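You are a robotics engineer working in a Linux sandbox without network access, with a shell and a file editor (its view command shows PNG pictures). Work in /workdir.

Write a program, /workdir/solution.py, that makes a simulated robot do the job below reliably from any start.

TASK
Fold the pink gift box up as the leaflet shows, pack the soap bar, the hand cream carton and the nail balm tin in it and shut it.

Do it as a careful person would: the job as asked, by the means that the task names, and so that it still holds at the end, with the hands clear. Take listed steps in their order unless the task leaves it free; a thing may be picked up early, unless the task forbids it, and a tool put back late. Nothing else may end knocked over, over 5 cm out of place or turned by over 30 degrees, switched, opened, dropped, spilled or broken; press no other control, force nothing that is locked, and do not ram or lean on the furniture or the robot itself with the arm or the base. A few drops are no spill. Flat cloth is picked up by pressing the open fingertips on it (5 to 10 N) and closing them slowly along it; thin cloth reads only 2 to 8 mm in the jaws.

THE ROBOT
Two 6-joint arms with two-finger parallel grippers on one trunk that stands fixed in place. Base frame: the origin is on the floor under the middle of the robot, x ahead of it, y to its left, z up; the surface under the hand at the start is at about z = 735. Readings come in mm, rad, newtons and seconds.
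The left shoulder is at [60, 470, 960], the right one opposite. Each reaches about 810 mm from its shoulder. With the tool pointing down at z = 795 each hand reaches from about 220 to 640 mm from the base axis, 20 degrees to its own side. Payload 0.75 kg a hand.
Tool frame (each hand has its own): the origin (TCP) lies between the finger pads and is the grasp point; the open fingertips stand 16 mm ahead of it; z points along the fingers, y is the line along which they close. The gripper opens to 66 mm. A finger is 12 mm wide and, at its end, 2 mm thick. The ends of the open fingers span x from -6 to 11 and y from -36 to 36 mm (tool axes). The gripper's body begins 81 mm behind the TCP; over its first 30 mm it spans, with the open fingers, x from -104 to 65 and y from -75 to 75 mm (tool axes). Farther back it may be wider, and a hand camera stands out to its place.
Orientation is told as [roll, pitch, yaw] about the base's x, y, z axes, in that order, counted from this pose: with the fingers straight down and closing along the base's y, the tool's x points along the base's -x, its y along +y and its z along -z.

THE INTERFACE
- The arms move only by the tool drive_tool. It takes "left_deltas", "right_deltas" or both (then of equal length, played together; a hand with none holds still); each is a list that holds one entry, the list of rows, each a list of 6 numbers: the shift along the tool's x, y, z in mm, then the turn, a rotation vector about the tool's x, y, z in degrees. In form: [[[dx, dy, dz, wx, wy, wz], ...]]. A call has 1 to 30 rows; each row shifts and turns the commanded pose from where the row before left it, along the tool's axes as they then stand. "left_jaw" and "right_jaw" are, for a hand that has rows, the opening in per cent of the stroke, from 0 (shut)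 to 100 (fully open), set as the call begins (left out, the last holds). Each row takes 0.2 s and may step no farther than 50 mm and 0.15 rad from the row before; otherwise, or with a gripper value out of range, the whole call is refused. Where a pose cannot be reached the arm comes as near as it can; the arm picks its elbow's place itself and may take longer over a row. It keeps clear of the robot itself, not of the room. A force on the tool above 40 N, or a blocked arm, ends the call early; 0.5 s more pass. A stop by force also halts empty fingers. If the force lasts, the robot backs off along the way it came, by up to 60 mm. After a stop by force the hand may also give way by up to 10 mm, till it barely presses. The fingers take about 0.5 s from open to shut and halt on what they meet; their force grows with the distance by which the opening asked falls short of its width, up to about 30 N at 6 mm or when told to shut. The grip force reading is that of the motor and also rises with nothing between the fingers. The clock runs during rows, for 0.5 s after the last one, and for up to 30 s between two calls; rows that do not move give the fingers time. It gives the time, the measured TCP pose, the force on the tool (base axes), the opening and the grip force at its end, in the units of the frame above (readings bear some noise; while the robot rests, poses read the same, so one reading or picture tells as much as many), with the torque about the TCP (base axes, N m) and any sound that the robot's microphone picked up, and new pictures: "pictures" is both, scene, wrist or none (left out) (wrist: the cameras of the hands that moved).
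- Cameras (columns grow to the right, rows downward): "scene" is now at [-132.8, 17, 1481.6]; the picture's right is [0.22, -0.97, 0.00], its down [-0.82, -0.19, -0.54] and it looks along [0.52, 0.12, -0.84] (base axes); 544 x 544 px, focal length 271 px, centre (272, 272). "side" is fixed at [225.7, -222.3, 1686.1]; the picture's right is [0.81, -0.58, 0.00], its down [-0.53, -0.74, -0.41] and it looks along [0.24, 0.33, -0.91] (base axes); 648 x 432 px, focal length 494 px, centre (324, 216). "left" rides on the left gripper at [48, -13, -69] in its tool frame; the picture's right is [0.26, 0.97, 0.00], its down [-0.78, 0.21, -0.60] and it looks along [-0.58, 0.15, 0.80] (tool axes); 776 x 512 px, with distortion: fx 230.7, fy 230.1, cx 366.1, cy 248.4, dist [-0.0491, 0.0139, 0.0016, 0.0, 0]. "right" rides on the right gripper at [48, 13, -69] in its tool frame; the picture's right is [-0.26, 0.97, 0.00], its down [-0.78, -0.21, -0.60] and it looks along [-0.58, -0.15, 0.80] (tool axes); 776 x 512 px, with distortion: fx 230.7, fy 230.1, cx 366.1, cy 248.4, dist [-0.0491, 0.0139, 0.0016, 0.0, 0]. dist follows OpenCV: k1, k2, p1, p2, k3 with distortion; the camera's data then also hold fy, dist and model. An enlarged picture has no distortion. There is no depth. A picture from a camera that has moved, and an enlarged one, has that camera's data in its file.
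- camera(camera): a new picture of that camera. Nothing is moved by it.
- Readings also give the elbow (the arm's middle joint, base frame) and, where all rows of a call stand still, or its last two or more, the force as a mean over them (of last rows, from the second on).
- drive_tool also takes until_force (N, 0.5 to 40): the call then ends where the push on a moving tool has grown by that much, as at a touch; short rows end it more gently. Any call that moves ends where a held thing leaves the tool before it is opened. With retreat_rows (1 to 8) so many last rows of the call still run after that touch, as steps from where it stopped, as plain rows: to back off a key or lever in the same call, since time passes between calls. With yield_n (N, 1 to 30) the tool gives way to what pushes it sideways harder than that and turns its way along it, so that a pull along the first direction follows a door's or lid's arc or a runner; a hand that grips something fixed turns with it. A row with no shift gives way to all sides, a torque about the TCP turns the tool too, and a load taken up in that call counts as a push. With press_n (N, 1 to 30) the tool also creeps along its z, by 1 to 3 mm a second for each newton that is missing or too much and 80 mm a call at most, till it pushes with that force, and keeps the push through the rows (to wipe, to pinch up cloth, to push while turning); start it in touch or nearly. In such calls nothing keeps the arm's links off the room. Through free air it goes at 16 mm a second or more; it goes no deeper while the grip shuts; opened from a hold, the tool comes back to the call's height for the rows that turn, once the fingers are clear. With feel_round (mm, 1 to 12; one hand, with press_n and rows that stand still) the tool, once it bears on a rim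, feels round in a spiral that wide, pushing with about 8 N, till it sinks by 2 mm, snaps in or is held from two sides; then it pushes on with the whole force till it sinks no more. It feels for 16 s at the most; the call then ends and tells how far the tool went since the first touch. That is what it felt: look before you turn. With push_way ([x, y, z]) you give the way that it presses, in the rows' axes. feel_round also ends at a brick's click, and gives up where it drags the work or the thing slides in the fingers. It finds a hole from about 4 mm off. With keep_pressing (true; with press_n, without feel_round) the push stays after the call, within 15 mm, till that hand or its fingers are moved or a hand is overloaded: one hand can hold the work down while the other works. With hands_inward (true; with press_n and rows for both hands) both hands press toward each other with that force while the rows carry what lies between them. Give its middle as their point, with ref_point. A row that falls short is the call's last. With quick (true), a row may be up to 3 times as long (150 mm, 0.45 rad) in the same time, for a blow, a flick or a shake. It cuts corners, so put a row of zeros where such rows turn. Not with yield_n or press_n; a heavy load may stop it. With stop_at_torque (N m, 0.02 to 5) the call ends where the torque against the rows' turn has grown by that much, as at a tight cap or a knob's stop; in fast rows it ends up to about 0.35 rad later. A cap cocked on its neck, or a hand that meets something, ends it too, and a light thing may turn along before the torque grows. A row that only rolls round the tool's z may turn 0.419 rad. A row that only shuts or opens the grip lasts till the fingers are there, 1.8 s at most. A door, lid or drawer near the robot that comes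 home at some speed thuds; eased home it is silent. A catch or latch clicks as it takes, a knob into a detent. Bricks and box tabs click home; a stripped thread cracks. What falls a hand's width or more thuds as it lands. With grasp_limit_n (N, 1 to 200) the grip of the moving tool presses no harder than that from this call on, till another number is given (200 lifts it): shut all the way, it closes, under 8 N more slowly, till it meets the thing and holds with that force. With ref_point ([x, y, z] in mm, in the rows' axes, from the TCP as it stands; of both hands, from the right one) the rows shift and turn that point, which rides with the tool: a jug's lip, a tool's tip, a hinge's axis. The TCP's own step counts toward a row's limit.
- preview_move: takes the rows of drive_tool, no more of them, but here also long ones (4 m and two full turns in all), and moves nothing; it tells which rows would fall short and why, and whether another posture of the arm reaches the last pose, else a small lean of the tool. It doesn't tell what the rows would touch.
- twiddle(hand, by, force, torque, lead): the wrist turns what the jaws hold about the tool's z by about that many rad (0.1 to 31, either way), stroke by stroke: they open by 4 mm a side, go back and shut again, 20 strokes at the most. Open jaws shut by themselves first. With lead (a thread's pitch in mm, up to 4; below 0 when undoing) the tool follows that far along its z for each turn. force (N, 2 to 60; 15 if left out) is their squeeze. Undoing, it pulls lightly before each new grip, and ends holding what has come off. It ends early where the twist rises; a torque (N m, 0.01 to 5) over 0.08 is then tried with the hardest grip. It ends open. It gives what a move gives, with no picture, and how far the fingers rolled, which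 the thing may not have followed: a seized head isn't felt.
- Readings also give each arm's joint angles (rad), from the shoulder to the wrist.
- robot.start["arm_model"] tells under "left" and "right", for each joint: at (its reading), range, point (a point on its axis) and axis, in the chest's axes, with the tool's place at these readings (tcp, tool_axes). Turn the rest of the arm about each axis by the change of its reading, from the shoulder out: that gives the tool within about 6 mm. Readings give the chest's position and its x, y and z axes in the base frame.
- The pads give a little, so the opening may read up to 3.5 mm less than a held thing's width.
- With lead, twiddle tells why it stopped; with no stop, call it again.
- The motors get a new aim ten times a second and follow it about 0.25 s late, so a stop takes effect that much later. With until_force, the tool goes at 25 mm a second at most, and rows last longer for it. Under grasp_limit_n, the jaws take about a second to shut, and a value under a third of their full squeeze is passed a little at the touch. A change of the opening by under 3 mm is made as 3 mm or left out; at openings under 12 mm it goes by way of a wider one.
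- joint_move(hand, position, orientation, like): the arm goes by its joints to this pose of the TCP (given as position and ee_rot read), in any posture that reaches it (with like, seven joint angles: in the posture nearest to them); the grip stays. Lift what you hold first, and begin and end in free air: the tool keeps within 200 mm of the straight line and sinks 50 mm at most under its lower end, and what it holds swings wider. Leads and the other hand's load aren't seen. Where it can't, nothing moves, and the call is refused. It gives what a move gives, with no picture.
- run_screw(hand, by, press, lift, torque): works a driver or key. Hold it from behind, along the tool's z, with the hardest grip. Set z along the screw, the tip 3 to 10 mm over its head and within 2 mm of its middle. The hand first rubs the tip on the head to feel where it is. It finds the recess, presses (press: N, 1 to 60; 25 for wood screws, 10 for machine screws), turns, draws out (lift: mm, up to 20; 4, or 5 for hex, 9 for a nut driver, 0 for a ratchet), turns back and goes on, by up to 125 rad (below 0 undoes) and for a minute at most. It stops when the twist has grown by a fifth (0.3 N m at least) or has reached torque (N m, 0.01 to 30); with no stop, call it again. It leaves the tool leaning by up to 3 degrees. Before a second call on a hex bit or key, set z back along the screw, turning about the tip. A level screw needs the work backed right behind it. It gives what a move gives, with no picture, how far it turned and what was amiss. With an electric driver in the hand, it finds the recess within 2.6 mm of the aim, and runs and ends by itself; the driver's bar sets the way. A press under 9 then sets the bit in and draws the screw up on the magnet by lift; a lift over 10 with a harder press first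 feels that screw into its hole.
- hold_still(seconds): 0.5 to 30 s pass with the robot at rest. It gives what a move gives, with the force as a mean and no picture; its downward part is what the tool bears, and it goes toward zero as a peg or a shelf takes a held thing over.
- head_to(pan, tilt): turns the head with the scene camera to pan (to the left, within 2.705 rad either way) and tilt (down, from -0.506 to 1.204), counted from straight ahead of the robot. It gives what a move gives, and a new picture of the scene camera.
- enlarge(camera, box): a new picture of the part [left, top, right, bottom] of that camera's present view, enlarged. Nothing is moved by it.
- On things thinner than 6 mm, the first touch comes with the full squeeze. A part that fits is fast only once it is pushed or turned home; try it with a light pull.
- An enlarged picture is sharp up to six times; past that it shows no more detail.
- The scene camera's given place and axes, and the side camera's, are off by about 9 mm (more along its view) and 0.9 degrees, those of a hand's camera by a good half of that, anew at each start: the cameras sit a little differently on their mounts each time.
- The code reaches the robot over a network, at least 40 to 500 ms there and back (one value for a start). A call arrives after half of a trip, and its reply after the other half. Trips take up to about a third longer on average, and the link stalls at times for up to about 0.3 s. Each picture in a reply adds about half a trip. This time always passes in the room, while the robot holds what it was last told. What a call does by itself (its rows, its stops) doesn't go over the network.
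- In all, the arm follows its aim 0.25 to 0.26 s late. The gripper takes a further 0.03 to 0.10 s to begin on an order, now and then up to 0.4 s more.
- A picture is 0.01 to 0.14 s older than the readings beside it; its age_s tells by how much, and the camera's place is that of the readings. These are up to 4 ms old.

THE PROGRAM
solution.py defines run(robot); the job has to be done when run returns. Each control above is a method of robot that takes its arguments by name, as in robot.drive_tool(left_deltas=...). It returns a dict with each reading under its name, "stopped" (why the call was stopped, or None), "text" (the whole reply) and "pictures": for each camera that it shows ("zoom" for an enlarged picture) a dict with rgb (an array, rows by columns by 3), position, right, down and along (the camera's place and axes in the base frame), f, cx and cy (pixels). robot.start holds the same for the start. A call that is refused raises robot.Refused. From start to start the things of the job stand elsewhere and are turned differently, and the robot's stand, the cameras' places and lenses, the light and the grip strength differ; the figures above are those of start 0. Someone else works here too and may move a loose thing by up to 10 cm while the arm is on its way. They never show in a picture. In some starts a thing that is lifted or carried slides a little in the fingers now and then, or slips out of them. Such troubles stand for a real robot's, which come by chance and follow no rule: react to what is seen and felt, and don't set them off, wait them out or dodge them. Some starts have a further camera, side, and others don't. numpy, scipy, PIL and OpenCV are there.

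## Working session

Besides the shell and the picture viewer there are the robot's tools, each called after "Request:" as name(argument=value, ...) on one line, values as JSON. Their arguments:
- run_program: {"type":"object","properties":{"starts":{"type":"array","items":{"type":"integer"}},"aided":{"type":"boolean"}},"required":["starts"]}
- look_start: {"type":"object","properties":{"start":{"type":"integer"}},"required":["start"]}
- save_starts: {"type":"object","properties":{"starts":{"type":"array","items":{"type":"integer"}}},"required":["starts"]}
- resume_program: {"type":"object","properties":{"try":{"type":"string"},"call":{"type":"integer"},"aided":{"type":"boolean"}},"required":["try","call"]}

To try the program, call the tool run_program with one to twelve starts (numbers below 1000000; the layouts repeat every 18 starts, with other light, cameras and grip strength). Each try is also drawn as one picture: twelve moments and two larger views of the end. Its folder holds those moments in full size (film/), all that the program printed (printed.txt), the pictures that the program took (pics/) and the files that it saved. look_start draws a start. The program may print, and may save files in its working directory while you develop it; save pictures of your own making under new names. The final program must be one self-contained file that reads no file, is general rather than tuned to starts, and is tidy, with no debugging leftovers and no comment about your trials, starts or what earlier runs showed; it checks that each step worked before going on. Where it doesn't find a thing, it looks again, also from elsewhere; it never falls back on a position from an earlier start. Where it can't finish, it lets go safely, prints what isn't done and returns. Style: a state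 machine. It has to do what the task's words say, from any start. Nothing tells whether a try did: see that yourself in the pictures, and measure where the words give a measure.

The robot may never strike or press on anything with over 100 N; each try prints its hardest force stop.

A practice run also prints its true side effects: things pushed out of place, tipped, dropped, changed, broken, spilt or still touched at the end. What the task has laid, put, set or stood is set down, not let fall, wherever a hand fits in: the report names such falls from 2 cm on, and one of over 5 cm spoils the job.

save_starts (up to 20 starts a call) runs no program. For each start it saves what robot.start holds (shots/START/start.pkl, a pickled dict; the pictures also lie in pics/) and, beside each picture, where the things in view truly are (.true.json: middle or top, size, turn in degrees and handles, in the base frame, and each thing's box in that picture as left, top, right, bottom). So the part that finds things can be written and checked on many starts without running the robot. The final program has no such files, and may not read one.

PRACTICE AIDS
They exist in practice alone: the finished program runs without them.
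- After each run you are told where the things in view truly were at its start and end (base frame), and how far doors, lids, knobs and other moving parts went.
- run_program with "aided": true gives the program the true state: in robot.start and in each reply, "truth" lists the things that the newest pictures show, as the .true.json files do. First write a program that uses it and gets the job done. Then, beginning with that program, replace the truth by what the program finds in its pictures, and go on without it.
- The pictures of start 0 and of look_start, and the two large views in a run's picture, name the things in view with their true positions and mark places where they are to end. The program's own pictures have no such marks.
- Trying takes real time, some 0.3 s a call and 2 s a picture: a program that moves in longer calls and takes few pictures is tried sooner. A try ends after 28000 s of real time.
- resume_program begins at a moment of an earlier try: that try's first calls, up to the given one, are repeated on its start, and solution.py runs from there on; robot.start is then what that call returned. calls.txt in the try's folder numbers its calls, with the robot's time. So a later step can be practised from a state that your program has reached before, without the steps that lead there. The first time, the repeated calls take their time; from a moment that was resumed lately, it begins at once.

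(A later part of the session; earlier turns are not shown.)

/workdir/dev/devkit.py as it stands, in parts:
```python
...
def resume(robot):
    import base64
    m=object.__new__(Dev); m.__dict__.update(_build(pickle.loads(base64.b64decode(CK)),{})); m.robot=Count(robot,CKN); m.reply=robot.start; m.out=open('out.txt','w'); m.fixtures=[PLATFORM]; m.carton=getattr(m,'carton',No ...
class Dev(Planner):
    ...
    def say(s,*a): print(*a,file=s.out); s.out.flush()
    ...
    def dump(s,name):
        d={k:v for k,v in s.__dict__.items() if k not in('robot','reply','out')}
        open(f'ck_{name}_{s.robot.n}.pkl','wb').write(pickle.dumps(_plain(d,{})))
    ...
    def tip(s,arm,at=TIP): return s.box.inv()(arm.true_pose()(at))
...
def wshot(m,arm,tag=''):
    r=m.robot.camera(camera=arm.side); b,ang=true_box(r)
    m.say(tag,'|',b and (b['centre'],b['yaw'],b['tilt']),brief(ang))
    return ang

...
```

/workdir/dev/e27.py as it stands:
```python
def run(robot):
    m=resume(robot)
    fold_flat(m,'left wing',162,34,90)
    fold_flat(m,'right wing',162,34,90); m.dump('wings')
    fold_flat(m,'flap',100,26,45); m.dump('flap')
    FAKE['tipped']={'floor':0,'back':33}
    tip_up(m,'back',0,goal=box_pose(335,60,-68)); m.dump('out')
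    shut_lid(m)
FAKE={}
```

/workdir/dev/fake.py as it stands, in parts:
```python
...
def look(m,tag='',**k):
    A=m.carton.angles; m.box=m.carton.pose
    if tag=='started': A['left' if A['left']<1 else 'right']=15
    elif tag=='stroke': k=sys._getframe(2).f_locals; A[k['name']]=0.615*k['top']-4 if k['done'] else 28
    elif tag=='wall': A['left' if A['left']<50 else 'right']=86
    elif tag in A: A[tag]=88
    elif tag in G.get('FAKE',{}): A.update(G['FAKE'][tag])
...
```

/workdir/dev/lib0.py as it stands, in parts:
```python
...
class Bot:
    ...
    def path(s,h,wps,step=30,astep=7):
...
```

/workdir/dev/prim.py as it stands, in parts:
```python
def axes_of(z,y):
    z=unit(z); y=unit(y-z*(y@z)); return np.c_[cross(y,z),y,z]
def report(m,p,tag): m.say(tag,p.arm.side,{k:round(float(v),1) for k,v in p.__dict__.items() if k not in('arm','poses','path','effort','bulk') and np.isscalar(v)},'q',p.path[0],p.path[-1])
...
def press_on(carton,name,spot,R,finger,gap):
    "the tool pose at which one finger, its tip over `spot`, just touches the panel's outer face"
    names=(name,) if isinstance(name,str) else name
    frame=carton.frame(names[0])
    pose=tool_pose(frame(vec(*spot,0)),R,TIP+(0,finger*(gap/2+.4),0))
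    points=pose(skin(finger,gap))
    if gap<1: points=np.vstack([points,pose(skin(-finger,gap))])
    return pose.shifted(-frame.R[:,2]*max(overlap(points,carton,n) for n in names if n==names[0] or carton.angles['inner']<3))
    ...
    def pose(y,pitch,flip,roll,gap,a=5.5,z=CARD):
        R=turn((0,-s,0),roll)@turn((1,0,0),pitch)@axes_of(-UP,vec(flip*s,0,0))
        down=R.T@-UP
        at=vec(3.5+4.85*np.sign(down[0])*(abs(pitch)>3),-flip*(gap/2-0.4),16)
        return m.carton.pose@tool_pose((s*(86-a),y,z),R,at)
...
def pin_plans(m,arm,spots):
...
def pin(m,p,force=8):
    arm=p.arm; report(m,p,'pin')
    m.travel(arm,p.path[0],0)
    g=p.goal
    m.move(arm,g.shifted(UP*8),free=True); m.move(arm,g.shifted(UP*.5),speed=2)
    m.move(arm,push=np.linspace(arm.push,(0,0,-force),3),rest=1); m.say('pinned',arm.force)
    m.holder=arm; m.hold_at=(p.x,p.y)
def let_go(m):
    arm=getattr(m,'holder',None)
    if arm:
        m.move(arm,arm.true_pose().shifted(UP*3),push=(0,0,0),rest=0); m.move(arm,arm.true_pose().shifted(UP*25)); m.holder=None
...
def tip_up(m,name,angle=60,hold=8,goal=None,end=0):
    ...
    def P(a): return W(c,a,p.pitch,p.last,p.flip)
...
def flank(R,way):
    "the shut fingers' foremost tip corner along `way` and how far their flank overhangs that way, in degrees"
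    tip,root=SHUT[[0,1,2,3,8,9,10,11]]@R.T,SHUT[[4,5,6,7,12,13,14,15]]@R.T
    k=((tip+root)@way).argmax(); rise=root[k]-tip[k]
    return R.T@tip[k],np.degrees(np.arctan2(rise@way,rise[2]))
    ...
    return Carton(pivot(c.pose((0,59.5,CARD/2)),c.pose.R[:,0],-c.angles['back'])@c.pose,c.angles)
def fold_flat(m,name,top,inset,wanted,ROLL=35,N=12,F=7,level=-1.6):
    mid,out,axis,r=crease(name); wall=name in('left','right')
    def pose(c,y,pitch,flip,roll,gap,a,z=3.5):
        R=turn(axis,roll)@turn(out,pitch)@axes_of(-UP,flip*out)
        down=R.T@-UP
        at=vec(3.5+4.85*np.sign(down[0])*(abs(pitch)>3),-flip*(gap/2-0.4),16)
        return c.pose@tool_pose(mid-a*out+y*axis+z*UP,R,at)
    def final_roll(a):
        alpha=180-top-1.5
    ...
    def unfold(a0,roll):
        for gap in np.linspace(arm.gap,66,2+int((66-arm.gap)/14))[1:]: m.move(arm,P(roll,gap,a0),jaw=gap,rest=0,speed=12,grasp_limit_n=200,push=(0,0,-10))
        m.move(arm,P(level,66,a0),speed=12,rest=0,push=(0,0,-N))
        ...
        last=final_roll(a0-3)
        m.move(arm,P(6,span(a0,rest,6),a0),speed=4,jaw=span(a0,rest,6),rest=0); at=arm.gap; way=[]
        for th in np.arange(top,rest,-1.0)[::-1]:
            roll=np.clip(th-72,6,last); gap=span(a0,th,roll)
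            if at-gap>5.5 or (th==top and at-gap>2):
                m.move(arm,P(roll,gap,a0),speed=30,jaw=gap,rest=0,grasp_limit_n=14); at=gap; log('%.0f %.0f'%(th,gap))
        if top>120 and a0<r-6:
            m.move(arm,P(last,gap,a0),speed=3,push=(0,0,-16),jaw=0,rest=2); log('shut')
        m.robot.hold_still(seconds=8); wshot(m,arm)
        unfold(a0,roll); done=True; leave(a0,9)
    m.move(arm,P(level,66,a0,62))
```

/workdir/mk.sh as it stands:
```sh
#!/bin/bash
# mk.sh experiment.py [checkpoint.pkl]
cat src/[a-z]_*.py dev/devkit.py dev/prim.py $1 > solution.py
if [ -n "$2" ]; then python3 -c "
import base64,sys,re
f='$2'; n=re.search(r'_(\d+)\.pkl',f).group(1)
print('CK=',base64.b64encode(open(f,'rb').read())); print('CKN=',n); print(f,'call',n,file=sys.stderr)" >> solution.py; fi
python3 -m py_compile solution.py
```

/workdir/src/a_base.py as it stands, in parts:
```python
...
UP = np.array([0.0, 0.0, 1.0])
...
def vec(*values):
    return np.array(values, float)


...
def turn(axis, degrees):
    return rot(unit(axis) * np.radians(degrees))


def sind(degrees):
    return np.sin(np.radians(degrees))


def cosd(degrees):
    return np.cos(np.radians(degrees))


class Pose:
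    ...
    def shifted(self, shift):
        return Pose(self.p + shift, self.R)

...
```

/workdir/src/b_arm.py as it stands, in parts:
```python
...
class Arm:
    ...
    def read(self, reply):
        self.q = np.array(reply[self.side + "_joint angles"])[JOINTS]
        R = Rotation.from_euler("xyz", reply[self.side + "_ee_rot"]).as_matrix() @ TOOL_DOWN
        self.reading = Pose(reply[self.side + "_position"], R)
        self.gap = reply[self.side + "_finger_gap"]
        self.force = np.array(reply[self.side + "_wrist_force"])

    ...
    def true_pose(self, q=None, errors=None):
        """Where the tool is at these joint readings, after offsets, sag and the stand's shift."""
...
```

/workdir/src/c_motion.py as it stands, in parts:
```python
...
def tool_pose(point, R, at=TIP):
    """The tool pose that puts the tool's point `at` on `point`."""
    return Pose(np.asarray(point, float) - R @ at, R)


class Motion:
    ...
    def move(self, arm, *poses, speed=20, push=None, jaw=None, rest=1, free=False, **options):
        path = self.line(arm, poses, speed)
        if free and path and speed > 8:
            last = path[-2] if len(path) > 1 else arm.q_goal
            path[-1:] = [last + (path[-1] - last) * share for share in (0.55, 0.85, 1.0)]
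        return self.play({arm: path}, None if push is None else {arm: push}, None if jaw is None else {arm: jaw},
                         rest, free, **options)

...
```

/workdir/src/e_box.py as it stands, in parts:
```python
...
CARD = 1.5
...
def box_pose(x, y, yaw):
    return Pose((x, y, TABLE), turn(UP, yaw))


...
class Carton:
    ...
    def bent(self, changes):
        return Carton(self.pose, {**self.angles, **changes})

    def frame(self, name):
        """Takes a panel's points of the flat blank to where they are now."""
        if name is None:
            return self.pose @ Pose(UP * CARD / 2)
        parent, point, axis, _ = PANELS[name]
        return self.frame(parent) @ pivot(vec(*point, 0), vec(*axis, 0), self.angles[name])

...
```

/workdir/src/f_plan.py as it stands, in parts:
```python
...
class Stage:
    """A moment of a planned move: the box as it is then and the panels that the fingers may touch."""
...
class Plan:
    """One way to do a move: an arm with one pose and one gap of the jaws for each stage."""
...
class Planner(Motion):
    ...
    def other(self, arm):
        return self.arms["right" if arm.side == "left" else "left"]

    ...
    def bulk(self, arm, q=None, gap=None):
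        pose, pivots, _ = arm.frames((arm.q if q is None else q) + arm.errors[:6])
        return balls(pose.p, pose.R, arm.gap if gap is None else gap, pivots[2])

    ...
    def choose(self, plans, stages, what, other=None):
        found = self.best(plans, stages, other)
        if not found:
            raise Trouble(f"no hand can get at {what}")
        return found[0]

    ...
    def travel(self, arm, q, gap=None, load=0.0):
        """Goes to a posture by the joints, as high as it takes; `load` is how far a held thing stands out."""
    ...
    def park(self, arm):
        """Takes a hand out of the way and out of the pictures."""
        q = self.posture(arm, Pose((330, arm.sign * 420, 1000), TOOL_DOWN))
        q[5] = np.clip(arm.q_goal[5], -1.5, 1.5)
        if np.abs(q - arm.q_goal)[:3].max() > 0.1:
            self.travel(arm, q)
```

```bash
cd /workdir && ls -l --time-style=full-iso runs/033*/out.txt runs/033*/solution.py runs/033*/ck_cal* | cut -c30-; ls runs/037_start5; grep -A45 "^flap left" runs/037_start5/out.txt | cut -c1-110 | sed -n 8,30p
```

```text
6 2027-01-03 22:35:48.520040222 +0000 runs/033_start3/ck_cal_23.pkl
9 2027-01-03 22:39:35.442306099 +0000 runs/033_start3/out.txt
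1 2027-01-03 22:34:28.794371382 +0000 runs/033_start3/solution.py
6 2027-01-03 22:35:52.141142648 +0000 runs/033_start9/ck_cal_25.pkl
2 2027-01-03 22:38:21.794302578 +0000 runs/033_start9/out.txt
1 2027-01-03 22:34:29.705738930 +0000 runs/033_start9/solution.py
calls.txt
ck_flap_435.pkl
ck_out_444.pkl
ck_ready_468.pkl
ck_wings_358.pkl
film
film.png
out.txt
pics
printed.txt
solution.py
down [-25.5   1.5] [39.6 -0.3] [-1.1 -1.2 13.9] 66.0 0.0
54 52 [-24.5   1.7] [25.6  7. ] [ 2.3  3.5 12.2] 51.2 0.0
63 46 [-24.5   1.4] [20.   6.2] [ 6.8  5.1 12.6] 45.6 0.0
71 40 [-25.2   1.1] [12.6  5. ] [ 5.7  5.2 11.9] 38.8 0.0
84 34 [-24.9   1.4] [7.2 8.1] [ 5.1  4.  11.7] 33.6 0.0
 | ([314.0, 196.0, 768.0], -60.0, 33) rim=87 inn=92 bac=33 fla=90 lef=89 lbe=86 lw=94 rig=89 rbe=87 rw=94
stroke | moved [ 0.4 -3. ] 0.5 tilt 33 flo=33 fro=90 rim=87 inn=92 bac=33 fla=26 lef=89 lfe=90 lbe=86 lw=94 ri
down [-26.8   1.9] [38.3 -0.2] [-2.3 -2.  18.3] 66.0 0.2
44 59 [-25.2   1.3] [35.2  7.7] [ 5.4  6.  12.4] 61.6 5.2
54 53 [-22.2   1.6] [29.   7.4] [ 4.7  5.9 12.2] 52.4 0.0
63 47 [-22.7   1.8] [22.5  6.8] [ 4.1  6.4 12.6] 46.4 0.0
71 41 [-22.7   1.5] [17.   5.8] [ 4.   5.3 12.2] 40.8 0.1
84 36 [-23.    1.8] [9.8 8.8] [ 4.5  5.1 12.6] 34.4 0.0
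 | ([308.0, 191.0, 768.0], -60.0, 33) rim=87 inn=92 bac=33 fla=80 lef=89 lbe=86 lw=94 rig=89 rbe=86 rw=94
stroke | moved [ 0.3 -6.4] 0.3 tilt 33 flo=33 fro=90 rim=87 inn=92 bac=33 fla=42 lef=89 lfe=90 lbe=86 lw=94 ri
down [-26.9   1.2] [37.8 -0.7] [ 1.   1.3 16.7] 65.6 0.0
53 54 [-26.3   1.2] [25.4  6.5] [ 4.2  4.2 13.3] 52.8 0.0
62 48 [-25.9   1.9] [20.6  6.5] [ 0.5  1.4 11.2] 47.6 0.1
70 42 [-26.    2.1] [14.1  6.4] [ 3.8  3.9 14.3] 41.2 0.0
78 36 [-25.9   1.9] [8.7 5.6] [ 4.   4.1 12.5] 35.6 0.1
100 34 [-26.8   2.3] [ 1.5 17.1] [ 4.2  2.9 13.7] 32.8 0.1
 | ([306.0, 190.0, 768.0], -60.0, 33) rim=87 inn=92 bac=33 fla=106 lef=89 lbe=86 lw=94 rig=89 rbe=86 rw=94
stroke | moved [-0.1 -0.1] 0.0 tilt 33 flo=33 fro=90 rim=87 inn=92 bac=33 fla=61 lef=89 lfe=90 lbe=86 lw=94 ri
```

View /workdir/runs/037_start5/film.png

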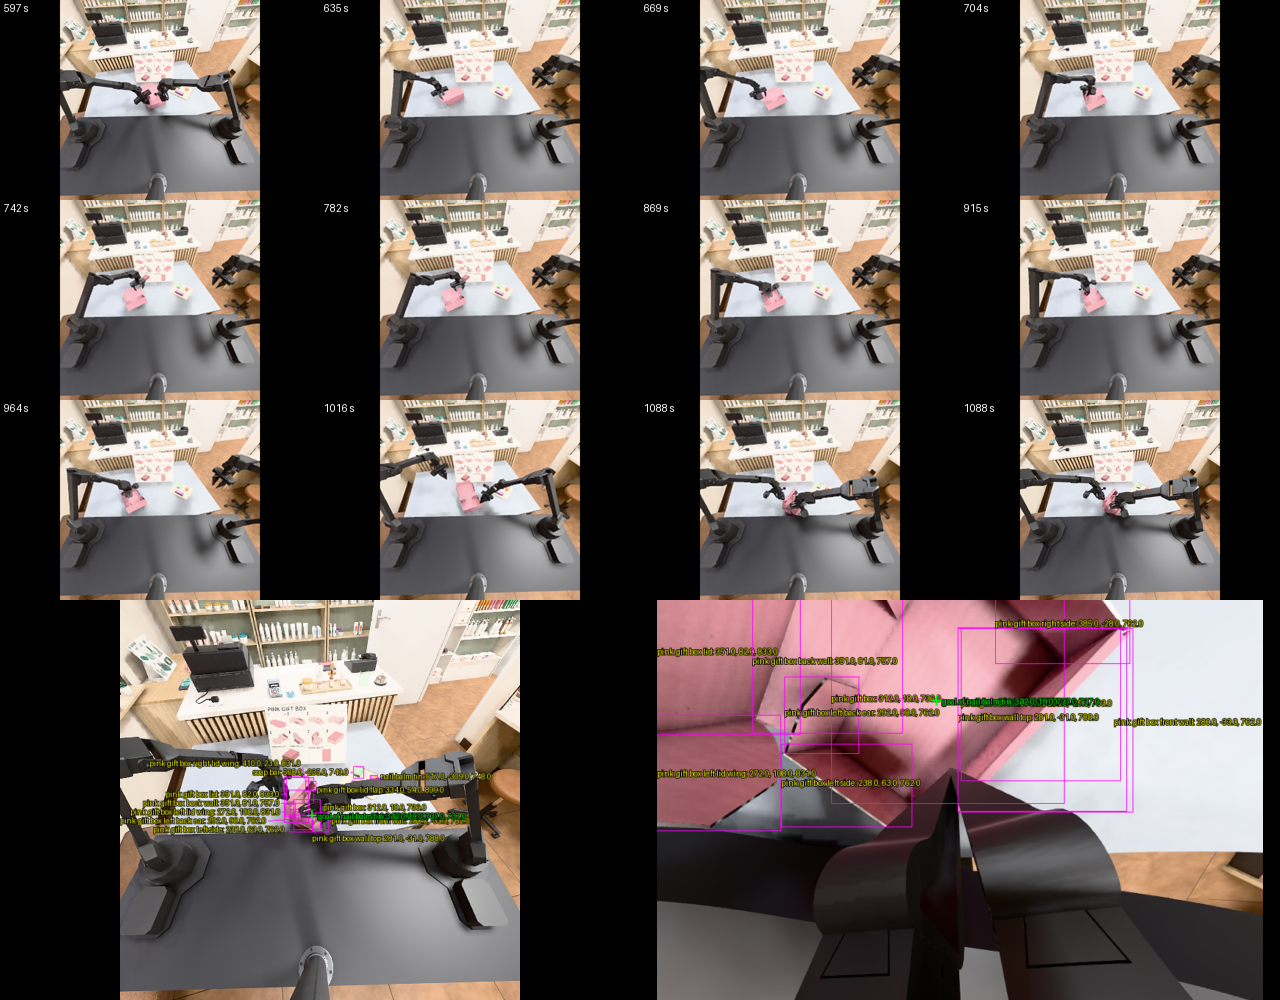

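```bash
cd /workdir && python3 - <<'E'
s=open('dev/prim.py').read()
s=s.replace("""        m.robot.hold_still(seconds=8); wshot(m,arm)
        unfold(a0,roll)""","""        if press and a0>=r-6:
            m.move(arm,P(press,gap,a0),speed=3,push=(0,0,-16)); log('flat'); roll=press
        m.robot.hold_still(seconds=8); wshot(m,arm)
        if press and a0>=r-6: m.move(arm,P(last,gap,a0),speed=6,push=(0,0,-12),rest=0); roll=last
        unfold(a0,roll)""").replace("def fold_flat(m,name,top,inset,wanted,","def fold_flat(m,name,top,inset,wanted,press=0,")
s+='''def push_lid(m,tag=''):
    c=m.carton; b0,l0=c.angles['back'],c.angles['lid']; f0=c.angles['flap']; Y=c.pose.R[:,1]
    KEYS=[(b0,l0,f0,22)]*3+[(b0+(90-b0)*k,l0,f0,22) for k in(1/3,2/3,1)]+[(91,l0+(46-l0)*k,f0,22) for k in(1/3,2/3,1)]+[(90,60,f0,25),(90,70,f0,25),(90,80,f0,25),(90,90,f0,25)]
    states=[c.bent({'back':b,'lid':l,'flap':f}) for b,l,f,d in KEYS]
    plans=[]
    for back in(-15,0,15):
      for side in(-45,-30,-15,0,15,30,45):
        for yaw in(0,90,180,270):
            R=c.pose.R@turn((0,1,0),side)@turn((1,0,0),-back)@axes_of(-UP,vec(cosd(yaw),sind(yaw),0))
            at,flare=flank(R,-Y); poses=[]
            for (b,l,f,d),st in zip(KEYS,states):
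                if b+l-90<flare+10: poses.append(tool_pose(st.frame('lid')(vec(0,224,-CARD/2))+d*c.pose.R@vec(0,sind(max(flare,b+l-90)),-cosd(max(flare,b+l-90))),R,at))
                else: poses.append(press_on(st,'lid',(0,224-d),R,1,0))
            poses[1]=poses[1].shifted(Y*14); poses[0]=poses[1].shifted(UP*70)
            for x in(-30,0,30):
                plans+=[Plan(arm,[p.shifted(c.pose.R[:,0]*x) for p in poses],0,(side/45)**2+((back-5)/30)**2+(x/40)**2,x=x,back=back,side=side,yaw=yaw) for arm in m.arms.values()]
    stages=[Stage(st,('lid','flap')) for st in states]
    p=m.choose(plans,stages,'lid'); report(m,p,'push'); A=p.arm; B=m.other(A)
    moving=Stage(states[9]); moving.everything=moving.shunned=np.vstack([s.everything for s in stages[5:8]])
    h=m.choose(pin_plans(m,B,[(x,y,0,'side') for x in(-86,86) for y in(-36,-28)]),[stages[0],moving],'hold',p.bulk[:9])
    let_go(m); m.park(A); pin(m,h)
    def log(arm,t): m.say(t,m.tip(A),c.pose.R.T@A.force,m.reply.get('heard')); wshot(m,arm)
    m.travel(A,p.path[0],0)
    m.move(A,p.poses[1],speed=12,free=True); m.move(A,*p.poses[2:6],speed=9); log(B,'upright')
    m.move(A,*p.poses[6:8],speed=7); m.move(A,p.poses[8],speed=4); log(B,'46')
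    m.move(B,B.true_pose().shifted(UP*4),push=(0,0,0),rest=0); m.move(B,B.true_pose().shifted(-40*B.true_pose().R[:,2])); m.holder=None
    for i in range(9,13): m.move(A,p.poses[i],speed=4); log(B,KEYS[i][1])
    for f in(6,15,25): m.move(A,push=np.linspace(A.push,(0,0,-f),3),rest=3); log(B,'pressed')
    for k in(4,8,14,25,60): m.move(A,p.poses[12].shifted(UP*k),push=(0,0,0),speed=3); log(B,'up %d'%k)
    look(m,'free')
'''
open('dev/prim.py','w').write(s)
open('dev/e28.py','w').write('''def run(robot):
    m=resume(robot)
    fold_flat(m,'flap',162,34,100,press=10); m.dump('flap')
    FAKE['tipped']={'floor':0,'back':33,'flap':103}
    tip_up(m,'back',0,goal=box_pose(335,60,-68)); m.dump('out')
    push_lid(m)
FAKE={}
''')
E
./mk.sh dev/e28.py runs/037_start5/ck_flap_435.pkl && python3 dev/fake.py 5 | grep -v "^[0-9]\|^closed\|^rolled" | cut -c1-200 | head -24
```

```text
flap left {'cost': 0.9, 'room': 1.4, 'y': 0.0, 'pitch': 0.0, 'flip': 1.0} q [ 0.3  0.7  1.5  0.1  1.  -0.7] [ 0.7  0.6  1.9 -1.   0.7  0.6]
down [-34.    3.5] [31.1  1.7] [ 1.5  0.8 -1.8] 66 0
shut [-28.1   7.6] [-28.8   7.2] [ 1.5  0.8 -1.8] 0 0
down [-50.3   3.5] [14.8  1.7] [ 1.5  0.8 -1.8] 66.0 0
flat [-50.3   3.5] [-27.2   7.6] [ 1.5  0.8 -1.8] 24.26124067476965 0
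down [-50.3   3.5] [14.8  1.7] [ 1.5  0.8 -1.8] 66.0 0
flat [-50.3   3.5] [-27.2   7.6] [ 1.5  0.8 -1.8] 24.261372603278044 0
down [-50.3   3.5] [14.8  1.7] [ 1.5  0.8 -1.8] 66.0 0
flat [-50.3   3.5] [-27.2   7.6] [ 1.5  0.8 -1.8] 24.26137234640331 0
down [-50.3   3.5] [14.8  1.7] [ 1.5  0.8 -1.8] 66.0 0
flat [-50.3   3.5] [-27.2   7.6] [ 1.5  0.8 -1.8] 24.261372346903357 0
tip up left {'cost': 0.6, 'room': 27.0, 'pitch': -10.0, 'flip': 1.0, 's': -1.0, 'y': 0.0} q [ 0.3  0.4  2.   0.6  1.3 -2.6] [ 0.5  0.7  1.4  0.6  1.5 -2.4]
clamped 0 0
push left {'cost': 0.4, 'room': 23.7, 'x': 0.0, 'back': 0.0, 'side': -15.0, 'yaw': 0.0} q [ 0.5  0.7  1.1  0.2  1.2 -2.3] [ 1.   0.5  1.7  0.1  0.6 -1.8]
pin right {'cost': 1.7, 'room': 7.5, 'x': 86.0, 'y': -28.0, 'lean': 48.0, 'az': 180.0, 'yaw': 180.0} q [ 0.8  0.6  1.7  1.1  0.8 -0.4] [ 0.8  0.7  1.7  1.2  0.8 -0.5]
pinned [ 2.3  0.7 -0.4]
upright [ -1.2  72.4 144.2] [ 1.4  1.  -1.8] None
pressed [ -0.4 -28.   53.8] [ 1.4  1.  -1.8] None
pressed [ -0.4 -28.   53.8] [ 1.4  1.  -1.8] None
pressed [ -0.4 -28.   53.8] [ 1.4  1.  -1.8] None
up 4 [ -0.4 -28.   57.8] [ 1.4  1.  -1.8] None
up 8 [ -0.4 -28.   61.8] [ 1.4  1.  -1.8] None
up 14 [ -0.4 -28.   67.8] [ 1.4  1.  -1.8] None
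up 25 [ -0.4 -28.   78.8] [ 1.4  1.  -1.8] None
runs/037_start5/ck_flap_435.pkl call 435
```

Request:
resume_program(try="037_start5", call=435, aided=true)

```text
start 5: the program ran to its end; ended at 1130 s after 94 calls; force stops 0; side effects: gift box front is still touched; gift box lid is still touched; picture: runs/038_start5/film.png
truly, at the start (base frame, mm): pink gift box middle [344.0, 34.0, 736.0], turned -71.0 degrees; soap bar middle [568.0, -235.0, 749.0], turned 152.0 degrees; pink gift box inside top [345.0, 34.0, 737.0], turned -71.0 degrees; hand cream carton middle [470.0, -223.0, 749.0], turned -126.0 degrees; nail balm tin middle [517.0, -309.0, 748.0], turned 146.0 degrees; gift goods tray middle [513.0, -252.0, 739.0], turned 146.0 degrees; pink gift box back wall middle [425.0, 62.0, 736.0], turned to -0.0 degrees (shut 90.0, open 0.0); pink gift box front wall middle [263.0, 6.0, 736.0], turned to -0.0 degrees (shut 90.0, open 0.0); pink gift box left side middle [307.0, 140.0, 736.0], turned to -0.0 degrees (shut 90.0, open 0.0); pink gift box wall top middle [236.0, -4.0, 736.0], turned to -0.0 degrees (shut 90.0, open 0.0); pink gift box left back ear middle [387.0, 167.0, 736.0], turned to 0.0 degrees (shut 90.0, open 0.0); pink gift box right side middle [380.0, -72.0, 736.0], turned to -0.0 degrees (shut 90.0, open 0.0); pink gift box left front ear middle [225.0, 111.0, 736.0], turned to -0.0 degrees (shut 90.0, open 0.0); pink gift box right back ear middle [460.0, -44.0, 736.0], turned to 0.0 degrees (shut 90.0, open 0.0); pink gift box inner wall middle [209.0, -13.0, 736.0], turned to -0.0 degrees (shut 90.0, open 0.0); pink gift box right front ear middle [298.0, -100.0, 736.0], turned to -0.0 degrees (shut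 90.0, open 0.0)
truly, at the end (base frame, mm): pink gift box middle [268.0, 7.0, 771.0], turned -80.0 degrees; soap bar middle [568.0, -235.0, 749.0], turned 152.0 degrees; pink gift box inside top [268.0, 7.0, 772.0], turned -80.0 degrees; hand cream carton middle [470.0, -223.0, 749.0], turned -126.0 degrees; nail balm tin middle [517.0, -309.0, 748.0], turned 146.0 degrees; pink gift box right back ear middle [309.0, -46.0, 826.0], turned to 88.7 degrees (shut 90.0, open 0.0); pink gift box left back ear middle [289.0, 70.0, 826.0], turned to 88.6 degrees (shut 90.0, open 0.0); pink gift box back wall middle [311.0, 14.0, 831.0], turned to 64.1 degrees (shut 90.0, open 0.0); pink gift box lid middle [278.0, 8.0, 905.0], turned to 21.3 degrees (shut 90.0, open 0.0); pink gift box left lid wing middle [246.0, 85.0, 898.0], turned to 93.4 degrees (shut 90.0, open 0.0); pink gift box right side middle [268.0, -81.0, 792.0], turned to 89.1 degrees (shut 90.0, open 0.0); pink gift box right lid wing middle [274.0, -75.0, 897.0], turned to 93.7 degrees (shut 90.0, open 0.0); pink gift box left side middle [238.0, 89.0, 792.0], turned to 89.1 degrees (shut 90.0, open 0.0); pink gift box lid flap middle [234.0, 0.0, 937.0], turned to 102.8 degrees (shut 90.0, open 0.0); pink gift box inner wall middle [209.0, -4.0, 760.0], turned to 92.1 degrees (shut 90.0, open 0.0); pink gift box wall top middle [192.0, -7.0, 779.0], turned to 87.1 degrees (shut 90.0, open 0.0)
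truly, parts that move: pink gift box back wall turns from 90 (shut) to 0 (open) degrees: -0 at the start, -0 to 90.5 on the way, 64.1 at the end; pink gift box front wall turns from 90 (shut) to 0 (open) degrees: -0 at the start, -0 to 90.4 on the way, 89.6 at the end; pink gift box left side turns from 90 (shut) to 0 (open) degrees: -0 at the start, -0 to 89.1 on the way, 89.1 at the end; pink gift box wall top turns from 90 (shut) to 0 (open) degrees: -0 at the start, -0 to 87.2 on the way, 87.1 at the end; pink gift box left back ear turns from 90 (shut) to 0 (open) degrees: 0 at the start, 0 to 90.3 on the way, 88.6 at the end; pink gift box right side turns from 90 (shut) to 0 (open) degrees: -0 at the start, -0 to 89.1 on the way, 89.1 at the end; pink gift box left front ear turns from 90 (shut) to 0 (open) degrees: -0 at the start, -0 to 89.6 on the way, 89.6 at the end; pink gift box right back ear turns from 90 (shut) to 0 (open) degrees: 0 at the start, 0 to 90.3 on the way, 88.7 at the end
```

```bash
cd /workdir; cut -c1-200 runs/038_start5/out.txt | sed -E 's/(fro|rim|inn|lef|rig|lfe|rfe)=(8[6-9]|9[0-2]) ?//g' | grep -v "^[0-9]* [0-9]* \["; cat runs/038_start5/printed.txt | cut -c1-200
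```

```text
flap left {'cost': 0.9, 'room': 1.4, 'y': 0.0, 'pitch': 0.0, 'flip': 1.0} q [ 0.3  0.7  1.5  0.1  1.  -0.7] [ 0.7  0.6  1.9 -1.   0.7  0.6]
down [-34.5   1.2] [29.9 -0.6] [ 0.4  1.4 14.7] 65.2 0.1
shut [-31.8   2.8] [-23.7   8.6] [ 4.2  2.  14.2] 10.8 12.7
 | ([306.0, 190.0, 768.0], -59.0, 33) bac=33 fla=163 lbe=86 lw=94 rbe=86 rw=94
stroke | moved [-0.9 -1.3] 0.1 tilt 33 flo=32 bac=32 fla=97 lbe=86 lw=94 rbe=86 rw=94
down [-49.5   1.6] [15.2  0.1] [ 0.3 -0.1 12.8] 65.6 0.1
flat [-49.3   1.8] [-27.7   5.8] [-1.6  0.2 18.4] 22.8 0.1
 | ([304.0, 190.0, 768.0], -59.0, 32) bac=32 fla=171 lbe=86 lw=94 rbe=86 rw=94
stroke | moved [-1.6 -2.1] 0.3 tilt 32 flo=32 bac=32 fla=103 lbe=86 lw=94 rbe=86 rw=94
tip up left {'cost': 0.6, 'room': 27.0, 'pitch': -10.0, 'flip': 1.0, 's': -1.0, 'y': 0.0} q [ 0.3  0.4  2.   0.6  1.3 -2.6] [ 0.5  0.7  1.4  0.6  1.5 -2.4]
clamped 0.8 20.2
dragged | moved [-2.2  1.3] 0.1 tilt 1 bac=32 fla=103 lbe=86 lw=93 rbe=86 rw=94
tipped | moved [-0.1  0.5] 0.0 tilt 0 bac=32 fla=103 lbe=86 lw=93 rbe=86 rw=94
push left {'cost': 0.3, 'room': 23.2, 'x': 0.0, 'back': 0.0, 'side': -15.0, 'yaw': 0.0} q [ 0.5  0.7  1.1  0.2  1.2 -2.3] [ 1.   0.5  1.7  0.1  0.6 -1.8]
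pin right {'cost': 1.7, 'room': 7.5, 'x': 86.0, 'y': -28.0, 'lean': 48.0, 'az': 180.0, 'yaw': 180.0} q [ 0.8  0.6  1.7  1.1  0.8 -0.4] [ 0.8  0.7  1.7  1.1  0.8 -0.4]
pinned [-0.8 -0.5  8.5]
upright [ -3.6  75.8 149.8] [3.8 1.8 1.2] None
 | ([334.0, 63.0, 736.0], -67.0, 0) bac=84 lid=8 fla=103 lw=93 rbe=89 rw=94
46 [ -2.9   1.  119.9] [-0.   1.   2.5] None
 | ([334.0, 63.0, 736.0], -67.0, 0) bac=90 lid=45 fla=103 lw=93 rbe=90 rw=94
60 [ -1.8 -10.2 101.3] [0.6 0.7 1.5] None
 | ([270.0, 30.0, 736.0], -61.0, 0) bac=79 lid=30 fla=103 lbe=89 lw=93 rbe=89 rw=94
70 [ -1.2 -16.4  87.7] [-0.1 -0.1  2. ] None
 | ([266.0, 23.0, 736.0], -65.0, 0) bac=82 lid=30 fla=103 lbe=89 lw=93 rbe=89 rw=94
80 [ -1.2 -20.8  72.1] [0.9 1.4 1.4] None
 | ([262.0, 17.0, 736.0], -69.0, 0) bac=86 lid=29 fla=103 lbe=89 lw=93 rbe=89 rw=94
90 [ -0.7 -21.2  56.7] [2.3 0.5 1.7] None
 | ([258.0, 12.0, 736.0], -73.0, 0) bac=90 lid=26 fla=103 lbe=90 lw=93 rbe=90 rw=94
pressed [ -2.5 -21.5  53.6] [0.9 0.5 8.3] None
 | ([257.0, 10.0, 736.0], -74.0, 0) bac=90 lid=28 fla=103 lbe=90 lw=93 rbe=90 rw=94
pressed [ -2.4 -21.1  53.6] [-0.4  1.   7.4] None
 | ([255.0, 9.0, 736.0], -75.0, 0) bac=90 lid=29 fla=103 lbe=90 lw=93 rbe=90 rw=94
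pressed [-10.6 -14.7  39.6] [ 4.9  5.8 14.4] None
 | ([255.0, 9.0, 736.0], -75.0, 0) bac=90 lid=29 fla=103 lbe=90 lw=93 rbe=90 rw=94
up 4 [ -1.4 -22.   60.6] [ 0.2  1.1 -3. ] None
 | ([257.0, 4.0, 747.0], -80.0, 11) bac=90 lid=23 fla=103 lbe=90 lw=93 rbe=90 rw=94
up 8 [ -1.6 -22.1  65.3] [ 1.   0.7 -1.9] None
 | ([259.0, 5.0, 750.0], -80.0, 13) bac=90 lid=23 fla=103 lbe=90 lw=93 rbe=90 rw=94
up 14 [ -0.5 -22.1  72.4] [ 0.6  0.4 -1.7] None
 | ([261.0, 5.0, 753.0], -80.0, 16) bac=88 lid=23 fla=103 lbe=90 lw=93 rbe=90 rw=94
up 25 [ -0.5 -22.7  83.6] [ 0.3  0.7 -1.1] None
 | ([264.0, 6.0, 759.0], -80.0, 21) bac=85 lid=23 fla=103 lbe=89 lw=93 rbe=89 rw=94
up 60 [ -2.9 -24.2 118.1] [ 0.7 -0.1 -2.3] None
 | ([268.0, 7.0, 771.0], -80.0, 36) bac=64 lid=21 fla=103 lbe=89 lw=93 rbe=89 rw=94
free | moved [  19.9 -114.5] -12.3 tilt 36 bac=64 lid=21 fla=103 lbe=89 lw=93 rbe=89 rw=94
```

```bash
cd /workdir && python3 - <<'E'
s=open('dev/prim.py').read()
i=s.index("def push_lid")
a,b=s[:i],s[i:]
b=b.replace("[(90,60,f0,25),(90,70,f0,25)","[(90,60,f0,35),(90,70,f0,35)").replace("(90,80,f0,25),(90,90,f0,25)","(90,80,f0,35),(90,90,f0,35)").replace("for y in(-36,-28)","for y in(-36,)")
b=b.replace("m.move(A,p.poses[8],speed=4); log(B,'46')","m.move(A,*p.poses[8:10],speed=4); log(B,'60')").replace("range(9,13)","range(10,13)")
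open('dev/prim.py','w').write(a+b)
E
./mk.sh dev/e28.py runs/037_start5/ck_flap_435.pkl && python3 dev/fake.py 5 | grep "^push\|^pin" | cut -c1-200 | head -24
```

```text
push left {'cost': 0.4, 'room': 23.7, 'x': 0.0, 'back': 0.0, 'side': -15.0, 'yaw': 0.0} q [ 0.5  0.7  1.1  0.2  1.2 -2.3] [ 1.   0.5  1.7  0.1  0.6 -1.8]
pin right {'cost': 1.7, 'room': 7.5, 'x': 86.0, 'y': -36.0, 'lean': 48.0, 'az': 180.0, 'yaw': 180.0} q [ 0.8  0.6  1.7  1.1  0.8 -0.4] [ 0.8  0.7  1.7  1.2  0.8 -0.5]
pinned [ 2.3  0.7 -0.4]
runs/037_start5/ck_flap_435.pkl call 435
```

Request:
resume_program(try="037_start5", call=435, aided=true)

```text
start 5: the program ran to its end; ended at 1128 s after 91 calls; force stops 0; side effects: gift box lid is still touched; picture: runs/039_start5/film.png
truly, at the start (base frame, mm): pink gift box middle [344.0, 34.0, 736.0], turned -71.0 degrees; soap bar middle [568.0, -235.0, 749.0], turned 152.0 degrees; pink gift box inside top [345.0, 34.0, 737.0], turned -71.0 degrees; hand cream carton middle [470.0, -223.0, 749.0], turned -126.0 degrees; nail balm tin middle [517.0, -309.0, 748.0], turned 146.0 degrees; gift goods tray middle [513.0, -252.0, 739.0], turned 146.0 degrees; pink gift box back wall middle [425.0, 62.0, 736.0], turned to -0.0 degrees (shut 90.0, open 0.0); pink gift box front wall middle [263.0, 6.0, 736.0], turned to -0.0 degrees (shut 90.0, open 0.0); pink gift box left side middle [307.0, 140.0, 736.0], turned to -0.0 degrees (shut 90.0, open 0.0); pink gift box wall top middle [236.0, -4.0, 736.0], turned to -0.0 degrees (shut 90.0, open 0.0); pink gift box left back ear middle [387.0, 167.0, 736.0], turned to 0.0 degrees (shut 90.0, open 0.0); pink gift box right side middle [380.0, -72.0, 736.0], turned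 to -0.0 degrees (shut 90.0, open 0.0); pink gift box left front ear middle [225.0, 111.0, 736.0], turned to -0.0 degrees (shut 90.0, open 0.0); pink gift box right back ear middle [460.0, -44.0, 736.0], turned to 0.0 degrees (shut 90.0, open 0.0); pink gift box inner wall middle [209.0, -13.0, 736.0], turned to -0.0 degrees (shut 90.0, open 0.0); pink gift box right front ear middle [298.0, -100.0, 736.0], turned to -0.0 degrees (shut 90.0, open 0.0)
truly, at the end (base frame, mm): pink gift box middle [323.0, 59.0, 736.0], turned -65.0 degrees; soap bar middle [568.0, -235.0, 749.0], turned 152.0 degrees; pink gift box inside top [324.0, 60.0, 737.0], turned -65.0 degrees; hand cream carton middle [470.0, -223.0, 749.0], turned -126.0 degrees; nail balm tin middle [517.0, -309.0, 748.0], turned 146.0 degrees; pink gift box lid flap middle [295.0, 47.0, 839.0], turned to 102.8 degrees (shut 90.0, open 0.0); pink gift box lid middle [343.0, 69.0, 823.0], turned to 57.4 degrees (shut 90.0, open 0.0); pink gift box right lid wing middle [364.0, -11.0, 810.0], turned to 93.7 degrees (shut 90.0, open 0.0); pink gift box right side middle [359.0, -19.0, 762.0], turned to 89.5 degrees (shut 90.0, open 0.0); pink gift box right front ear middle [294.0, -16.0, 762.0], turned to 89.6 degrees (shut 90.0, open 0.0); pink gift box wall top middle [270.0, 35.0, 788.0], turned to 87.2 degrees (shut 90.0, open 0.0); pink gift box left lid wing middle [296.0, 137.0, 810.0], turned to 93.4 degrees (shut 90.0, open 0.0); pink gift box inner wall middle [273.0, 37.0, 763.0], turned to 92.0 degrees (shut 90.0, open 0.0); pink gift box front wall middle [268.0, 34.0, 762.0], turned to 89.5 degrees (shut 90.0, open 0.0); pink gift box right back ear middle [399.0, 30.0, 762.0], turned to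 89.2 degrees (shut 90.0, open 0.0); pink gift box back wall middle [380.0, 86.0, 762.0], turned to 83.1 degrees (shut 90.0, open 0.0)
truly, parts that move: pink gift box back wall turns from 90 (shut) to 0 (open) degrees: -0 at the start, -0 to 90.5 on the way, 83.1 at the end; pink gift box front wall turns from 90 (shut) to 0 (open) degrees: -0 at the start, -0 to 89.5 on the way, 89.5 at the end; pink gift box left side turns from 90 (shut) to 0 (open) degrees: -0 at the start, -0 to 89.5 on the way, 89.5 at the end; pink gift box wall top turns from 90 (shut) to 0 (open) degrees: -0 at the start, -0 to 87.2 on the way, 87.2 at the end; pink gift box left back ear turns from 90 (shut) to 0 (open) degrees: 0 at the start, 0 to 90.1 on the way, 89.4 at the end; pink gift box right side turns from 90 (shut) to 0 (open) degrees: -0 at the start, -0 to 89.5 on the way, 89.5 at the end; pink gift box left front ear turns from 90 (shut) to 0 (open) degrees: -0 at the start, -0 to -0 on the way, -0 at the end; pink gift box right back ear turns from 90 (shut) to 0 (open) degrees: 0 at the start, 0 to 90 on the way, 89.2 at the end
```

```bash
cd /workdir; cut -c1-200 runs/039_start5/out.txt | sed -E 's/(fro|rim|inn|lef|rig|lfe|rfe)=(8[6-9]|9[0-2]) ?//g' | sed -n '/^push/,$p'; cat runs/039_start5/printed.txt | cut -c1-200
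```

```text
push left {'cost': 0.3, 'room': 23.4, 'x': 0.0, 'back': 0.0, 'side': -15.0, 'yaw': 0.0} q [ 0.5  0.7  1.1  0.2  1.2 -2.3] [ 1.   0.5  1.7  0.1  0.6 -1.8]
pin right {'cost': 1.7, 'room': 7.5, 'x': 86.0, 'y': -36.0, 'lean': 48.0, 'az': 180.0, 'yaw': 180.0} q [ 0.8  0.6  1.7  1.1  0.8 -0.4] [ 0.8  0.7  1.7  1.2  0.8 -0.5]
pinned [2.1 1.2 8.1]
upright [ -2.4  75.8 150.3] [3.9 1.9 0.5] None
 | ([334.0, 63.0, 736.0], -67.0, 0) bac=84 lid=8 fla=103 lw=93 rbe=89 rw=94
60 [ 0.2 -2.3 99.5] [ 0.  -0.7  3.6] None
 | ([334.0, 63.0, 736.0], -67.0, 0) bac=90 lid=57 fla=103 lw=93 rbe=90 rw=97
70 [ 0.1 -7.5 85.5] [0.9 0.2 2.1] None
 | ([333.0, 63.0, 736.0], -67.0, 0) bac=90 lid=67 fla=103 lw=93 rw=94
80 [  0.1 -11.6  71.6] [0.8 0.4 1.9] None
 | ([333.0, 63.0, 736.0], -67.0, 0) bac=90 lid=77 fla=103 lw=93 rw=94
90 [  1.1 -14.   57.8] [ 1.4 -0.2  1.7] None
 | ([333.0, 62.0, 736.0], -67.0, 0) bac=90 lid=88 fla=103 lbe=90 lw=93 rw=94
pressed [ -3.7 -14.9  50. ] [1.3 0.3 3. ] None
 | ([331.0, 66.0, 736.0], -67.0, 0) bac=90 lid=94 fla=103 lw=93 rw=94
pressed [ -4.  -14.6  49.5] [ 3.9  0.1 14. ] None
 | ([331.0, 66.0, 736.0], -67.0, 0) bac=90 lid=94 fla=103 lbe=90 lw=93 rw=94
pressed [ -3.3 -14.6  50.1] [ 1.  -0.2 21.6] None
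 | ([331.0, 66.0, 736.0], -67.0, 0) bac=90 lid=94 fla=103 lw=93 rw=94
up 4 [  1.1 -14.   62.4] [-0.4 -0.4 -1.2] None
 | ([330.0, 62.0, 736.0], -65.0, 0) bac=87 lid=87 fla=103 lbe=90 lw=93 rw=94
up 8 [  1.1 -13.5  67. ] [ 1.5  0.5 -1.3] None
 | ([330.0, 61.0, 736.0], -65.0, 0) bac=87 lid=84 fla=103 lbe=89 lw=93 rw=94
up 14 [  0.6 -13.6  72.7] [ 0.3  0.7 -1.8] None
 | ([329.0, 61.0, 736.0], -65.0, 0) bac=87 lid=80 fla=103 lbe=89 lw=93 rw=94
up 25 [  0.3 -13.4  83.9] [ 0.7  0.4 -1.3] None
 | ([325.0, 60.0, 736.0], -65.0, 0) bac=86 lid=73 fla=103 lw=93 rw=94
up 60 [ -1.  -15.6 118.4] [ 0.8  0.3 -2.7] None
 | ([323.0, 59.0, 736.0], -65.0, 0) bac=83 lid=57 fla=103 lw=93 rbe=89 rw=94
free | moved [ -1.9 -12.5] 2.1 tilt 0 bac=83 lid=57 fla=103 lbe=86 lw=93 rbe=89 rw=94
```

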